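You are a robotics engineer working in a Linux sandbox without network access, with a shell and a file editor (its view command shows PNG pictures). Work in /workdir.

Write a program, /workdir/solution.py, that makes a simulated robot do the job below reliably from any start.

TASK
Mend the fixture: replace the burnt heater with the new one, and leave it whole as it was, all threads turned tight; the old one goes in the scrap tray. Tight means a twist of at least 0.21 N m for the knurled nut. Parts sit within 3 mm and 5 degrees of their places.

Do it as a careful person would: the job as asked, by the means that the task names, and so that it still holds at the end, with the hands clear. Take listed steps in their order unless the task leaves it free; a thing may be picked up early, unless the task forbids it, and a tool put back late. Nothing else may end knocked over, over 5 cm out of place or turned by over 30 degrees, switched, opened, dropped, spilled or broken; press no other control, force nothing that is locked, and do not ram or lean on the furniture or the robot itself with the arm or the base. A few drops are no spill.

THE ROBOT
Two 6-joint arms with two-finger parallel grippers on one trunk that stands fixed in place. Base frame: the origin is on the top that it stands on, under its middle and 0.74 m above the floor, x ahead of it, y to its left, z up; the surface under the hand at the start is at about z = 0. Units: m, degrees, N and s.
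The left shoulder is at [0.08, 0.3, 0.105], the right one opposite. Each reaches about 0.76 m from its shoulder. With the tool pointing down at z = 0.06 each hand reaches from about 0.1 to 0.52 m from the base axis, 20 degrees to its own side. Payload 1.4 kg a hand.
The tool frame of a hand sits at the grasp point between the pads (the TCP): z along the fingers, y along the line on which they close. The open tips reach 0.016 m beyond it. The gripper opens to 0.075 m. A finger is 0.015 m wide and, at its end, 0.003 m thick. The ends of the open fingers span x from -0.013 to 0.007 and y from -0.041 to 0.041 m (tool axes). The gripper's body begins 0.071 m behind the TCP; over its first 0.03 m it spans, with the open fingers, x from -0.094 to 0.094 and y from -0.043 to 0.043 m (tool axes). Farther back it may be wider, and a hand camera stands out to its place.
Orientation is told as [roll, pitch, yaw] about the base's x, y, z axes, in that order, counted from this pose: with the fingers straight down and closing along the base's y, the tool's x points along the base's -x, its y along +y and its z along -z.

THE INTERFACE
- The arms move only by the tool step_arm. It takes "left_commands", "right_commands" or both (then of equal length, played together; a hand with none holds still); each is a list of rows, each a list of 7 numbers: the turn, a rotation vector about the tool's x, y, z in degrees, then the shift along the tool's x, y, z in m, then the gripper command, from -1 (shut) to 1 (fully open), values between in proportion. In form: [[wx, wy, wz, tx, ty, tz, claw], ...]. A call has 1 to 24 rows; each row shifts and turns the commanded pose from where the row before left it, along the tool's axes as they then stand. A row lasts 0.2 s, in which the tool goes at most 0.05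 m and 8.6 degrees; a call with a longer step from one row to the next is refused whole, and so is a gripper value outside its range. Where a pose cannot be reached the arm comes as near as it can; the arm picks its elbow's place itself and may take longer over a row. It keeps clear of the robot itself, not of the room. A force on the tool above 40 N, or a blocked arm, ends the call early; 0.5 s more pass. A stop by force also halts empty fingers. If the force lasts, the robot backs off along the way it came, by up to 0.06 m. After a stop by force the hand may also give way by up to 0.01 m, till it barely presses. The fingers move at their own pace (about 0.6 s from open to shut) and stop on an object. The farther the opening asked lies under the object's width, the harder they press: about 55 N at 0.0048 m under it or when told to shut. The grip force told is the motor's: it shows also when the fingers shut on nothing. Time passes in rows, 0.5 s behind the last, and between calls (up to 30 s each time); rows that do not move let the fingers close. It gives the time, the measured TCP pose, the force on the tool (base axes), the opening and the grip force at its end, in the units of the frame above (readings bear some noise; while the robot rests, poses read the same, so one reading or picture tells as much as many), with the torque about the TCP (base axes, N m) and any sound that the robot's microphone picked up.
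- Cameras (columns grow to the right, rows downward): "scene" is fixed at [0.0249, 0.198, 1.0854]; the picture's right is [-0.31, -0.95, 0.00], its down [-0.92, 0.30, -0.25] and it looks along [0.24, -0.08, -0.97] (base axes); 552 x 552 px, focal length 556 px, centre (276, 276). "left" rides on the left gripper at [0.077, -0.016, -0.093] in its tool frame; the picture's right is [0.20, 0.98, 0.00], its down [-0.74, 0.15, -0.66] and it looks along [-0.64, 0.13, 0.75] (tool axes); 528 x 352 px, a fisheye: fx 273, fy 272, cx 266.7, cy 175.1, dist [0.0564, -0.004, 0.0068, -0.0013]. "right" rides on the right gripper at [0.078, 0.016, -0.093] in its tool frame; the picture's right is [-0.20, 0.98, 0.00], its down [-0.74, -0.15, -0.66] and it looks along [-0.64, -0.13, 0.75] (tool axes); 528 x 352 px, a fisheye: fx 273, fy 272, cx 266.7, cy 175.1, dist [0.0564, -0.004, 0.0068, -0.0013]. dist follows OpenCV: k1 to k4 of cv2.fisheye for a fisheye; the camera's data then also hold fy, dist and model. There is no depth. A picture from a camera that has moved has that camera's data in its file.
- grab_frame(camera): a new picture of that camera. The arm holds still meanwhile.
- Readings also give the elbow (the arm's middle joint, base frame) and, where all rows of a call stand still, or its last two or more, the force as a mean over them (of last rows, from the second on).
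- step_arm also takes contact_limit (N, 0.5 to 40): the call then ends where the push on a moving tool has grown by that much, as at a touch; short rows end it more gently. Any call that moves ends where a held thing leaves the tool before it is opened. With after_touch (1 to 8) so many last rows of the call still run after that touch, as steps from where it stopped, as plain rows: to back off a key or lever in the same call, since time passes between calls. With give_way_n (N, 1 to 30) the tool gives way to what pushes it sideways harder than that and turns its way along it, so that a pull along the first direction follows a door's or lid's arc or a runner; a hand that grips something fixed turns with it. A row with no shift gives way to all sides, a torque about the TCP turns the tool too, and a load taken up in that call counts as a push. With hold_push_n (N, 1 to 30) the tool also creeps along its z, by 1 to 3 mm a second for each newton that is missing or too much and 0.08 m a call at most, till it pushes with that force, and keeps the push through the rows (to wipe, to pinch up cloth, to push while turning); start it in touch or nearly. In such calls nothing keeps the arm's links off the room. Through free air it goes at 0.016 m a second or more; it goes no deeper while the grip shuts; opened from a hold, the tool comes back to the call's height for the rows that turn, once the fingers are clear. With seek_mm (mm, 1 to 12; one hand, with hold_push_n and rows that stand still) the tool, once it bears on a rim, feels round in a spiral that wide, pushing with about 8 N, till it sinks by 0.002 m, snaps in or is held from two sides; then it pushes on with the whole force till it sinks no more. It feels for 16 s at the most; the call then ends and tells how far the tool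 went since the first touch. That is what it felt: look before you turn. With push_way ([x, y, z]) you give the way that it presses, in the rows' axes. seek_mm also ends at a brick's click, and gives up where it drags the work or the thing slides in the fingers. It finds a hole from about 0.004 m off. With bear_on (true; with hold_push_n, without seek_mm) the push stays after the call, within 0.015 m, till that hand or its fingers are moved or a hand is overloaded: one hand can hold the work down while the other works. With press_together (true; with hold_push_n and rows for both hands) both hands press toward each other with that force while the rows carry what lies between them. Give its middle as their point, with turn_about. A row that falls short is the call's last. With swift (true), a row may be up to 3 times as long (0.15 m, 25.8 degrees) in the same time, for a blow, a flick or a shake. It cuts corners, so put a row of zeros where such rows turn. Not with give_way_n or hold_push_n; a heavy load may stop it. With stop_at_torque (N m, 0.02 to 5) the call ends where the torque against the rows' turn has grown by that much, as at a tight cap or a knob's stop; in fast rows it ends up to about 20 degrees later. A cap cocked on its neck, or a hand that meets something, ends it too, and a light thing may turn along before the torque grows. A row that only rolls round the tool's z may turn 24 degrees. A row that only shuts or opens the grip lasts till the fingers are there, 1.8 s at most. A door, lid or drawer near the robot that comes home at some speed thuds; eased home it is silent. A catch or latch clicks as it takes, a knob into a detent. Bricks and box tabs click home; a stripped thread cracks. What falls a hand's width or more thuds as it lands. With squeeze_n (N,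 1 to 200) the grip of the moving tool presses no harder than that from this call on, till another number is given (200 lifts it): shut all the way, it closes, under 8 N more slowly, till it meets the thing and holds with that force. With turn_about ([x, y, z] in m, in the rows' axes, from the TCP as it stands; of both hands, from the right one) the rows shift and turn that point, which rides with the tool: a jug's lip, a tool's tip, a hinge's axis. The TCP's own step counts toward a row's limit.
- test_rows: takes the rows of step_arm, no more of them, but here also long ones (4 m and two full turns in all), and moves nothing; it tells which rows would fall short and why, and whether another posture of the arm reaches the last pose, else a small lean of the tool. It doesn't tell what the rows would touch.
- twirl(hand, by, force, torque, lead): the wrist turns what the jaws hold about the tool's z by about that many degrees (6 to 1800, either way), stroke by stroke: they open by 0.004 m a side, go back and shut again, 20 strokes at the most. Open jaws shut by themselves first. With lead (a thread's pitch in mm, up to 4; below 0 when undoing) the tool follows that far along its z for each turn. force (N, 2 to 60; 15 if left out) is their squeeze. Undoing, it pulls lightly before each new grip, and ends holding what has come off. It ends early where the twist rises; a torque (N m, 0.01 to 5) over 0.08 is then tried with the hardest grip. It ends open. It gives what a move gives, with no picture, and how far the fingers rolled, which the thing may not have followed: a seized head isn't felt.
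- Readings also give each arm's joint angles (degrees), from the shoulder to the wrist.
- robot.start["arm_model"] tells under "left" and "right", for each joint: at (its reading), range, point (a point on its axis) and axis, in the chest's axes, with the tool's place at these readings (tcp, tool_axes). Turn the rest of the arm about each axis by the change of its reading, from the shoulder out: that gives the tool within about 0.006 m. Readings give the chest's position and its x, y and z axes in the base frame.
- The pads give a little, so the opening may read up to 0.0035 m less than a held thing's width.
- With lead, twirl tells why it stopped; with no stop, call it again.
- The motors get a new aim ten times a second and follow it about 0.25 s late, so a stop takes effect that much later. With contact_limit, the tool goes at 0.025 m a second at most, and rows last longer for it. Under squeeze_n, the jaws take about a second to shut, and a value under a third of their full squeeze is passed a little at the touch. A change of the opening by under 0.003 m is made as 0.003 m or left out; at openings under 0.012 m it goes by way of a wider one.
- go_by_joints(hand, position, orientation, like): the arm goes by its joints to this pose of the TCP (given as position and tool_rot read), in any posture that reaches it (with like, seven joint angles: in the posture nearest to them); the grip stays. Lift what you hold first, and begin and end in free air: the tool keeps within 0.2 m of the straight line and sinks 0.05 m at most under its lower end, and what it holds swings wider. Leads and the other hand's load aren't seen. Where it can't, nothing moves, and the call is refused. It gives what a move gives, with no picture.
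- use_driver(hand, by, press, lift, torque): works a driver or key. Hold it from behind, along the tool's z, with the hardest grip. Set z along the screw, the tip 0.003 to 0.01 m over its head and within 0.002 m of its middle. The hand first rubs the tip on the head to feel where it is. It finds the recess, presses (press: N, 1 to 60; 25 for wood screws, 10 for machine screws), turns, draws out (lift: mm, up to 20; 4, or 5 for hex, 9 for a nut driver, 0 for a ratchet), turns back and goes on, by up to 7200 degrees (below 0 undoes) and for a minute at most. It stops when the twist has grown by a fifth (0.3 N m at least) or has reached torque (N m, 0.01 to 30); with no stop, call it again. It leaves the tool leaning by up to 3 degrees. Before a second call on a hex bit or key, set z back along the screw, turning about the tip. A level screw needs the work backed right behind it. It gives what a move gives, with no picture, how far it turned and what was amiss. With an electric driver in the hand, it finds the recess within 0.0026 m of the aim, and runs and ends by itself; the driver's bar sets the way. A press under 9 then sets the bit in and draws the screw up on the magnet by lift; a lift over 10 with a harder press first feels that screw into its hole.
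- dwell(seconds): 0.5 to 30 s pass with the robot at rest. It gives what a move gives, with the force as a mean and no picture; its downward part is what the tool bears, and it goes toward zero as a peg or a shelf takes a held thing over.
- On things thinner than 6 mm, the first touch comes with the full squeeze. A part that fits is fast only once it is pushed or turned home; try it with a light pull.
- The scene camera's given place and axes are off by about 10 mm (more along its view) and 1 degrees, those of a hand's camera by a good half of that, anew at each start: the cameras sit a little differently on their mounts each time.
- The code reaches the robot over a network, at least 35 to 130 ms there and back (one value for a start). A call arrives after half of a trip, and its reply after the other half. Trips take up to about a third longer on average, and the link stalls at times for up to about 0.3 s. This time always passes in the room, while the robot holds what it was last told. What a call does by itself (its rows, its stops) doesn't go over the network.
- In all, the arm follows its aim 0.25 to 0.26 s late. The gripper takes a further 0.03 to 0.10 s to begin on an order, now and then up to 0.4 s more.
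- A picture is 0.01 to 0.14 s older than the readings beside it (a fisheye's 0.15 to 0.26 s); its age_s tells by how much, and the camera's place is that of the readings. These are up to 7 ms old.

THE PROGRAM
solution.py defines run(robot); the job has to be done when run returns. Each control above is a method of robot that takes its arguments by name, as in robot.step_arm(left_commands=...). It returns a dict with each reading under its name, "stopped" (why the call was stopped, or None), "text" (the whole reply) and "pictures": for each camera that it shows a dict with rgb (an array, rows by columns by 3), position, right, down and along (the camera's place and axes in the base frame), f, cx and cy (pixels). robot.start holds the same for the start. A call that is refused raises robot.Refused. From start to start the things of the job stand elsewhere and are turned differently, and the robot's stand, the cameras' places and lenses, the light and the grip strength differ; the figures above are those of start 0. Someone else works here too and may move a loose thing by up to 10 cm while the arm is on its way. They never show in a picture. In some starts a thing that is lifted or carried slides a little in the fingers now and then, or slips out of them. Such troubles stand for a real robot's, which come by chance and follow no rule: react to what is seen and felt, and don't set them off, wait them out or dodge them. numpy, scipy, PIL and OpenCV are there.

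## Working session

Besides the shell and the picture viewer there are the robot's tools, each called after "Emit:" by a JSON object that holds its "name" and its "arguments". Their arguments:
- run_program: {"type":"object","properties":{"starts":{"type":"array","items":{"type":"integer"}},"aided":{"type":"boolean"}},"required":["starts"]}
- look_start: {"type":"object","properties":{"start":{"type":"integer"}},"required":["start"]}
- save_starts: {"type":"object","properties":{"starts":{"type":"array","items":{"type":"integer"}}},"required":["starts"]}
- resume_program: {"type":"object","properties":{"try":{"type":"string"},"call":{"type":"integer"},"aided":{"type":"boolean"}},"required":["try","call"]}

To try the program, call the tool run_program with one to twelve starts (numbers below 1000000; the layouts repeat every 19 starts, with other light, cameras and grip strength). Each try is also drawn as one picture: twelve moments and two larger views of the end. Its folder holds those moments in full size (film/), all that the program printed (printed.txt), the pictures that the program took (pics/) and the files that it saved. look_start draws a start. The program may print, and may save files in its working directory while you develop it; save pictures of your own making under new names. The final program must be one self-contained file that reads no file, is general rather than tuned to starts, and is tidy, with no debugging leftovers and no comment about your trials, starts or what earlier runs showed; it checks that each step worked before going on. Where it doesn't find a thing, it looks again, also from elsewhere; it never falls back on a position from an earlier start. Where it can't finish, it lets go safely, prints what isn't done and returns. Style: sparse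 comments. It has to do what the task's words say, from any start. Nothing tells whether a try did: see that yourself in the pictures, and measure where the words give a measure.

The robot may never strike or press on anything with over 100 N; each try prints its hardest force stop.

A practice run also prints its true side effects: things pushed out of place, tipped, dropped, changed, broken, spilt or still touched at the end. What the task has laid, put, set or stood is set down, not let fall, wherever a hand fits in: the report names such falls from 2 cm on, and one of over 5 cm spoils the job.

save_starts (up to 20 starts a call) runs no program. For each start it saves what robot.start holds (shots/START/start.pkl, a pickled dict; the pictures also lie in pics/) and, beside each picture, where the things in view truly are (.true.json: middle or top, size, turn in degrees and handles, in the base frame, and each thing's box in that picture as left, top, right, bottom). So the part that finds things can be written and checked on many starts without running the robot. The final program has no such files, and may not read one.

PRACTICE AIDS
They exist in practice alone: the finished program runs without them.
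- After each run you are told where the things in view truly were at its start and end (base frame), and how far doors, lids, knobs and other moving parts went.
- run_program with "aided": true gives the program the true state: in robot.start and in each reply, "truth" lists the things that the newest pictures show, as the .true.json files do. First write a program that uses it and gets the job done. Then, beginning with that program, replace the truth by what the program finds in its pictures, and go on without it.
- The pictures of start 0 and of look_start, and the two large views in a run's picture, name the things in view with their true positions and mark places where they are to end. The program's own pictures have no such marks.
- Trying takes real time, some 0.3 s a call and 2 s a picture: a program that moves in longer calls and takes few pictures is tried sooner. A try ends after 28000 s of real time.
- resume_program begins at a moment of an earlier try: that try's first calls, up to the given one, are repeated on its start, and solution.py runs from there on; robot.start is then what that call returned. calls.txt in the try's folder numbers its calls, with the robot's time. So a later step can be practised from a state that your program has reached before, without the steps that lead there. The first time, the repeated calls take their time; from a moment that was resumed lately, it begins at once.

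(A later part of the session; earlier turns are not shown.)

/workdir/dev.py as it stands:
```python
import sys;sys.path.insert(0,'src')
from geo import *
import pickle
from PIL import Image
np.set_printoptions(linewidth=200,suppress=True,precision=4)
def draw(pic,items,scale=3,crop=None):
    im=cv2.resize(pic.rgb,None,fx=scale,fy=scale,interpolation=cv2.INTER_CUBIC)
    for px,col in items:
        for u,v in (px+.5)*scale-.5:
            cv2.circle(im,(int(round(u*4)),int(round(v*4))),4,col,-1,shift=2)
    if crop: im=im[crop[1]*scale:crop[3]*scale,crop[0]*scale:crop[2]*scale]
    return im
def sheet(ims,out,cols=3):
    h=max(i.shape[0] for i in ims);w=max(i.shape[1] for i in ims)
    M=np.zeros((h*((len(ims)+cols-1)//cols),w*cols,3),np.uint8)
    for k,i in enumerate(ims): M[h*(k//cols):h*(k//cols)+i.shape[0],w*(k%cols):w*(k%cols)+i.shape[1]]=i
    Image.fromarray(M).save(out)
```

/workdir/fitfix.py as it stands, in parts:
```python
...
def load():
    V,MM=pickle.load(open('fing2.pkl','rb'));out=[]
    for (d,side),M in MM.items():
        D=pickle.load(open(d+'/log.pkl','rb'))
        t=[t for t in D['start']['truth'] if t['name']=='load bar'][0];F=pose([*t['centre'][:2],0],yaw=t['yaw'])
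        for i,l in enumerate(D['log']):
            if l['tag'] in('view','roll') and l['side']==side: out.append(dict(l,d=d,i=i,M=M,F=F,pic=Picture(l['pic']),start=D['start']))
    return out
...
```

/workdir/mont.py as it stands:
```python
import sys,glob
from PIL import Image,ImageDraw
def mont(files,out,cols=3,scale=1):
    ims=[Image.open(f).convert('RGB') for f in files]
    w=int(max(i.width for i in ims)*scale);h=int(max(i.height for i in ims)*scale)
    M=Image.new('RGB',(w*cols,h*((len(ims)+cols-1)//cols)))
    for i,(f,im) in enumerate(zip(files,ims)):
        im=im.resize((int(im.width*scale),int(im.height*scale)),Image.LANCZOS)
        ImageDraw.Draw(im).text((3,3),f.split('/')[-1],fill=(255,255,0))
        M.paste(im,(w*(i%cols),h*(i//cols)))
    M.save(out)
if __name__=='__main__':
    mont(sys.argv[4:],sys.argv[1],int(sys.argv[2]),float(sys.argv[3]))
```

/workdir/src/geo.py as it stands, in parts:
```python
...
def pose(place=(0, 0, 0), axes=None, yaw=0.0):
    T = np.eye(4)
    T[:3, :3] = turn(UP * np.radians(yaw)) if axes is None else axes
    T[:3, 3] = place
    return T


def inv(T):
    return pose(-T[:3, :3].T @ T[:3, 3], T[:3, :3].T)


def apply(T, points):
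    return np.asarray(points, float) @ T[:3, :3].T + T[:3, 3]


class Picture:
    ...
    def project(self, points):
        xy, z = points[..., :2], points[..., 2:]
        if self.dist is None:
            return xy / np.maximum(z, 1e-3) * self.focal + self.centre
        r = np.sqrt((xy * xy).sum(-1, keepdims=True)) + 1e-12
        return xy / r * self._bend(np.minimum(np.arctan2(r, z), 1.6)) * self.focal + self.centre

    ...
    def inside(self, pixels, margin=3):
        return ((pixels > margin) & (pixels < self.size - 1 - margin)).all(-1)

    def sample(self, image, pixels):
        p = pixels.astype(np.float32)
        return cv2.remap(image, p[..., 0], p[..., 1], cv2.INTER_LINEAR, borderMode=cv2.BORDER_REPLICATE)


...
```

```bash
cd /workdir; ls runs/006_start0/pics | head -80; python3 - <<'E'
from dev import *
D=pickle.load(open('runs/006_start0/log.pkl','rb'))
L=[l for l in D['log'] if l['tag'] in('view',) and l['side']=='left']
ims=[cv2.resize(l['pic']['rgb'],None,fx=1.5,fy=1.5,interpolation=cv2.INTER_CUBIC) for l in (L[0],L[1],L[2],L[5])]
sheet(ims,'v/a.png',2)
print(D['start']['arm_model'])
print(D['start']['text'])
print({k:v for k,v in L[0]['pic'].items() if k!='rgb'})
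E
```

```text
000_left.json
000_left.png
000_right.json
000_right.png
000_scene.json
000_scene.png
006_left.json
006_left.png
008_left.json
008_left.png
011_left.json
011_left.png
013_left.json
013_left.png
015_left.json
015_left.png
024_right.json
024_right.png
026_right.json
026_right.png
029_right.json
029_right.png
031_right.json
031_right.png
033_right.json
033_right.png
037_scene.json
037_scene.png
040_left.json
040_left.png
043_left.json
043_left.png
045_left.json
045_left.png
047_left.json
047_left.png
050_left.json
050_left.png
052_left.json
052_left.png
054_left.json
054_left.png
057_left.json
057_left.png
059_left.json
059_left.png
061_left.json
061_left.png
065_left.json
065_left.png
067_left.json
067_left.png
070_left.json
070_left.png
072_left.json
072_left.png
074_left.json
074_left.png
077_left.json
077_left.png
079_left.json
079_left.png
081_left.json
081_left.png
{'left': {'at': [0.54, 24.74, 0.01, 76.34, 79.13, 89.3, 0.69], 'range': [[-148.0, 173.0], [-88.0, 118.0], [0.0, 0.0], [2.0, 175.0], [-88.0, 88.0], [2.0, 178.0], [-118.0, 118.0]], 'point': [[0.06, 0.3, -0.0409], [0.08, 0.2998, 0.0], [0.08, 0.2998, 0.0], [0.1905, 0.2988, 0.2398], [0.4424, 0.2964, 0.2516], [0.4817, 0.2961, 0.1774], [0.442, 0.296, 0.1423]], 'axis': [[0.0, 0.0, -1.0], [0.0093, 1.0, 0.0], [0.0, 0.0, 0.0], [0.0093, 1.0, 0.0], [0.0093, 1.0, 0.0], [1.0, -0.0093, -0.0037], [0.0038, 0.0122, 0.9999]], 'slides': [False, False, False, False, False, False, False], 'tcp': [0.3975, 0.2943, 0.0115], 'tool_axes': [[-1.0, -0.0027, 0.0039], [-0.0028, 0.9999, -0.0121], [-0.0038, -0.0122, -0.9999]]}, 'right': {'at': [0.64, 25.42, 0.0, 73.61, 81.62, 89.36, 0.85], 'range': [[-148.0, 173.0], [-88.0, 118.0], [0.0, 0.0], [2.0, 175.0], [-88.0, 88.0], [2.0, 178.0], [-118.0, 118.0]], 'point': [[0.06, -0.3,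 -0.0409], [0.08, -0.2998, 0.0], [0.08, -0.2998, 0.0], [0.1933, -0.2985, 0.2385], [0.4447, -0.2957, 0.2593], [0.4833, -0.2953, 0.1848], [0.4434, -0.2953, 0.15]], 'axis': [[0.0, 0.0, 1.0], [-0.0111, 0.9999, 0.0], [0.0, 0.0, 0.0], [-0.0111, 0.9999, 0.0], [-0.0111, 0.9999, 0.0], [-0.9999, -0.0111, 0.0113], [-0.0114, 0.011, -0.9999]], 'slides': [False, False, False, False, False, False, False], 'tcp': [0.3979, -0.2937, 0.0195], 'tool_axes': [[-0.9999, 0.0038, 0.0115], [0.0039, 0.9999, 0.011], [-0.0114, 0.011, -0.9999]]}}
t: 0.0
left_position: [0.3975, 0.2944, 0.1164]
left_tool_rot: [-0.7, 0.2, 0.2]
left_wrist_force: [0.6, -0.4, 0.5]
left_torque: [-0.01, -0.05, -0.01]
left_finger_gap: 0.075
left_grasp_force: 0.2
left_joint angles: [0.5, 24.7, 0.0, 76.3, 79.1, 89.3, 0.7]
left_elbow: [0.1901, 0.2989, 0.3449]
right_position: [0.398, -0.2937, 0.1246]
right_tool_rot: [0.6, 0.7, -0.2]
right_wrist_force: [-0.6, -0.1, 0.3]
right_torque: [0.03, 0.01, -0.02]
right_finger_gap: 0.075
right_grasp_force: 0.1
right_joint angles: [0.6, 25.4, 0.0, 73.6, 81.6, 89.4, 0.9]
right_elbow: [0.1931, -0.2981, 0.3428]
chest position: [-0.0001, -0.0, 0.1052]
chest axes: [[1.0, 0.0, 0.0], [0.0, 1.0, 0.0], [0.0, 0.0, 1.0]]
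{'position': array([0.2201, 0.1317, 0.2419]), 'right': array([-0.206 ,  0.9785,  0.0091]), 'down': array([0.7448, 0.1507, 0.6501]), 'along': array([ 0.6348,  0.1407, -0.7598]), 'f': 273.0, 'cx': 266.7, 'cy': 175.1, 'fy': 272.0, 'dist': array([ 0.0564, -0.004 ,  0.0068, -0.0013]), 'model': 'fisheye', 'age_s': 0.181}
```

View /workdir/v/a.png

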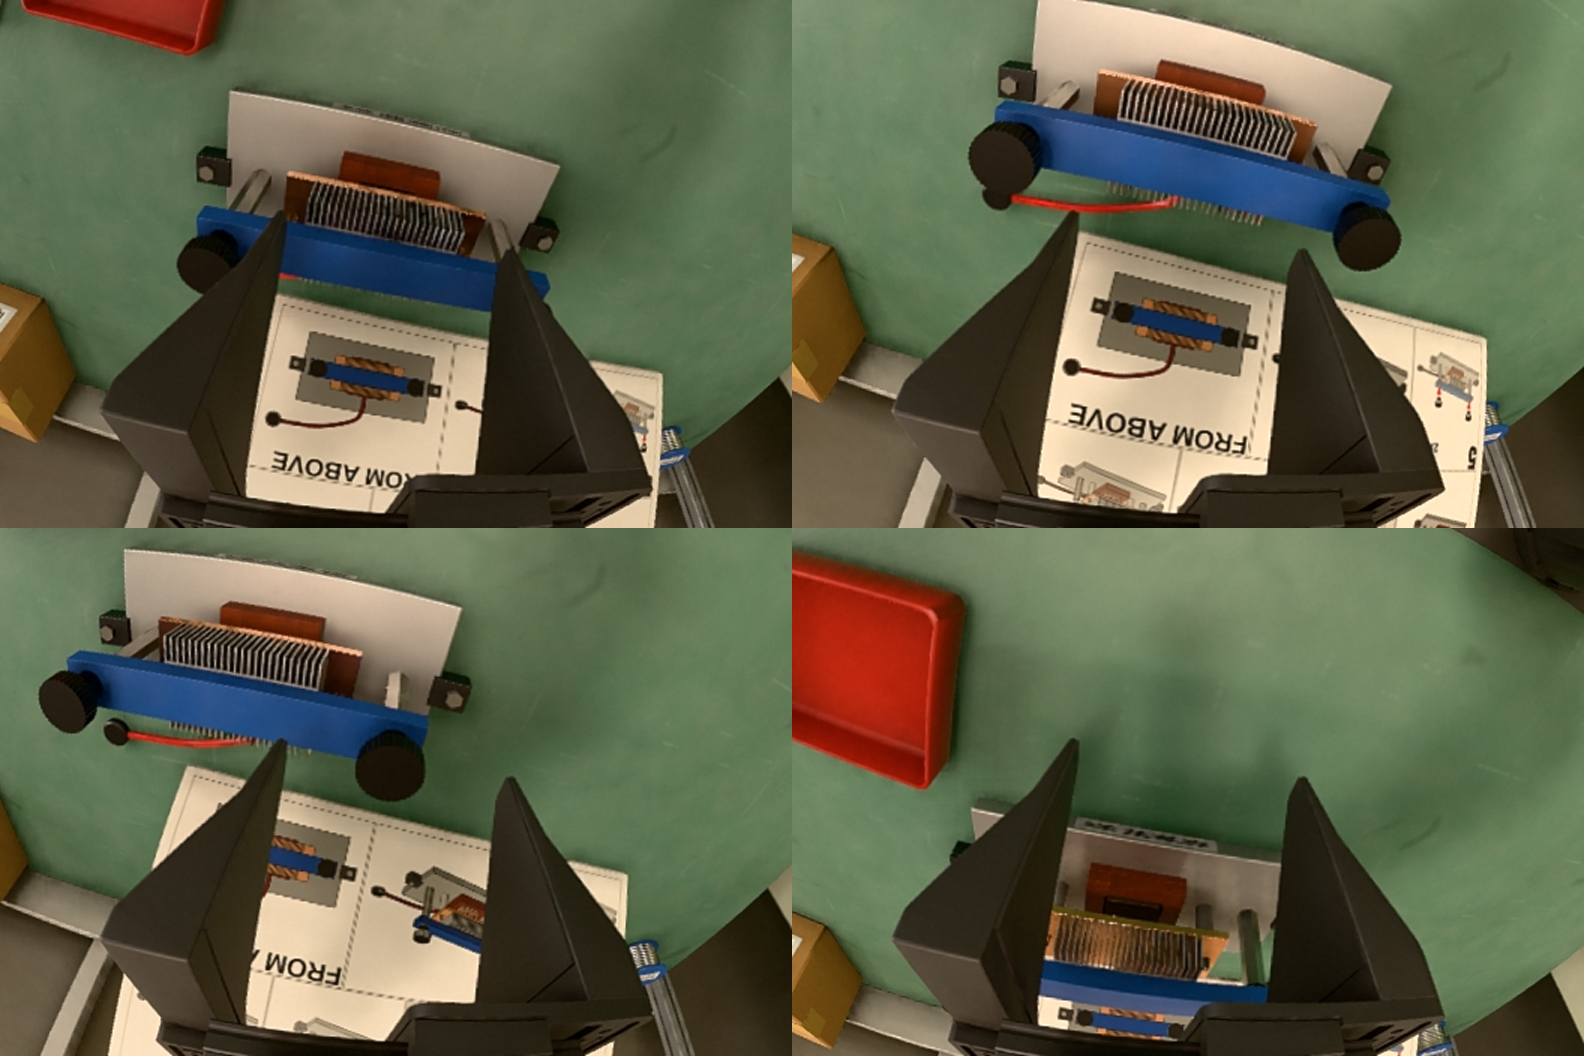

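```bash
cd /workdir; cat > t4.py <<'E'
from dev import *
import json
def feats(c):
    c=np.asarray(c,float)+8
    return np.log(c[...,0]/c[...,1]),np.log(c[...,2]/c[...,1]),c.mean(-1)
for k in range(19):
    S=pickle.load(open(f'shots/{k}/start.pkl','rb'))
    T={t['name']:t for t in json.load(open(f'shots/{k}/pics/000_scene.true.json'))['things']}
    pic=Picture(S['pictures']['scene'])
    # table colour: mode
    g=np.array(np.meshgrid(np.arange(.1,.45,.005),np.arange(-.3,.3,.005),[0])).reshape(3,-1).T
    px=pic.project(apply(inv(pic.pose),g));px=px[pic.inside(px)]
    c=pic.sample(pic.soft,px[None])[0];tab=np.median(c,0)
    s='%2d tab %5.2f %5.2f %3.0f'%(k,*feats(tab))
    for n in('new heater','load bar','scrap tray','wipe carton'):
        if n in T and 'box' in T[n]:
            b=T[n]['box'];u,v=(b[0]+b[2])//2,(b[1]+b[3])//2
            f=feats(np.median(pic.rgb[v-2:v+3,u-2:u+3].reshape(-1,3),0))
            s+=' | %s %5.2f %5.2f %3.0f'%(n[-4:],*f)
        else: s+=' | '+' '*20
    print(s,round(float(S['pictures']['scene']['f'])),pic.pose[:3,3].round(2))
E
python3 t4.py; python3 mont.py v/a.png 5 0.7 shots/{0,1,2,3,4,5,6,7,8,9,10,11,12,13,14,15,16,17,18}/pics/000_scene.png
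```

```text
 0 tab -0.14 -0.25 133 | ater  0.47 -0.56 128 |  bar -0.37  0.43 120 | tray  1.07 -0.35 116 | rton  0.33 -0.56 159 556 [0.02 0.2  1.09]
 1 tab -0.24 -0.19  98 | ater  0.38 -0.35 149 |  bar -0.69  0.57  87 | tray  0.77 -0.11 107 | rton  0.28 -0.47 123 633 [-0.03 -0.14  1.02]
 2 tab -0.24 -0.15  96 | ater  0.23 -0.16 165 |  bar -0.67  0.55  87 | tray  1.16 -0.26  73 | rton  0.00 -0.07  42 663 [-0.03 -0.21  1.  ]
 3 tab -0.24 -0.31  86 | ater  0.54 -1.03  57 |  bar -0.85  0.52  70 | tray  1.37 -0.55  73 |                      644 [ 0.1  -0.76  0.86]
 4 tab -0.24 -0.31 109 | ater  0.43 -1.05  74 |  bar -0.89  0.51  90 | tray  1.37 -0.83  82 | rton  0.12 -0.41  45 630 [-0.16 -0.54  0.73]
 5 tab -0.20 -0.21 149 | ater  0.26 -0.34 203 |  bar -0.64  0.51 127 | tray  1.36 -0.55 121 | rton  0.33 -0.56 187 758 [-0.11  0.38  1.33]
 6 tab -0.21 -0.19 105 | ater  0.40 -0.41 132 |  bar -0.64  0.55  97 | tray  1.45 -0.53  76 | rton  0.33 -0.68  98 737 [-0.04  0.01  0.99]
 7 tab -0.25 -0.22  88 | ater  0.38 -0.48 102 |  bar -0.84  0.58  79 | tray  1.35 -0.46  69 | rton  0.01 -0.05 194 758 [-0.09 -0.2   1.33]
 8 tab -0.27 -0.21  98 | ater  0.20 -0.84  76 |  bar -0.90  0.59 105 | tray  1.54 -0.76  65 | rton  0.31 -0.76  87 758 [-0.55  0.54  0.91]
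 9 tab -0.18 -0.17 116 | ater  0.35 -0.33 160 |  bar -0.57  0.54 110 | tray  1.05 -0.15  99 | rton  0.07 -0.08  39 698 [-0.03 -0.09  1.05]
10 tab -0.21 -0.21 107 | ater  0.41 -0.43 132 |  bar -0.59  0.52  99 | tray  1.36 -0.48  77 | rton  0.08 -0.42  32 704 [-0.02 -0.06  1.01]
11 tab -0.23 -0.25  94 | ater  0.40 -0.52 111 |  bar -0.59  0.50  87 | tray  1.22 -0.48  70 | rton  0.30 -0.63 111 512 [0.05 0.19 1.07]
12 tab -0.19 -0.16 116 | ater  0.13 -0.07 236 |  bar -0.54  0.54 108 | tray  1.13 -0.21  95 | rton  0.08 -0.11  68 547 [ 0.03 -0.02  1.09]
13 tab -0.25 -0.22  93 | ater  0.55 -1.03  55 |  bar -0.90  0.56  78 | tray  1.39 -0.44  79 |                      736 [-0.02 -0.82  0.8 ]
14 tab -0.19 -0.21 113 | ater  0.42 -0.56 106 |  bar -0.46  0.48 103 | tray  0.85 -0.21 103 | rton  0.22 -0.62 147 588 [0.08 0.01 1.05]
15 tab -0.30 -0.23  90 | ater  0.33 -0.43 124 |  bar -0.87  0.56  83 | tray  1.42 -0.64  64 | rton  0.00 -0.06 208 758 [-0.17 -0.08  1.33]
16 tab -0.29 -0.17 129 | ater  0.38 -0.53 102 |  bar -0.80  0.55 102 | tray  1.15 -0.20  93 |                      758 [-0.23  0.    1.4 ]
17 tab -0.25 -0.15 129 | ater  0.17 -0.13 226 |  bar -0.62  0.56 123 | tray  1.18 -0.13 113 | rton  0.26 -0.47  94 572 [ 0.12 -0.87  0.78]
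18 tab -0.14 -0.26 116 | ater  0.31 -0.24 198 |  bar -0.64  0.52  85 | tray  1.12 -0.42  69 | rton  0.34 -0.52 158 648 [-0.27  0.16  0.82]
```

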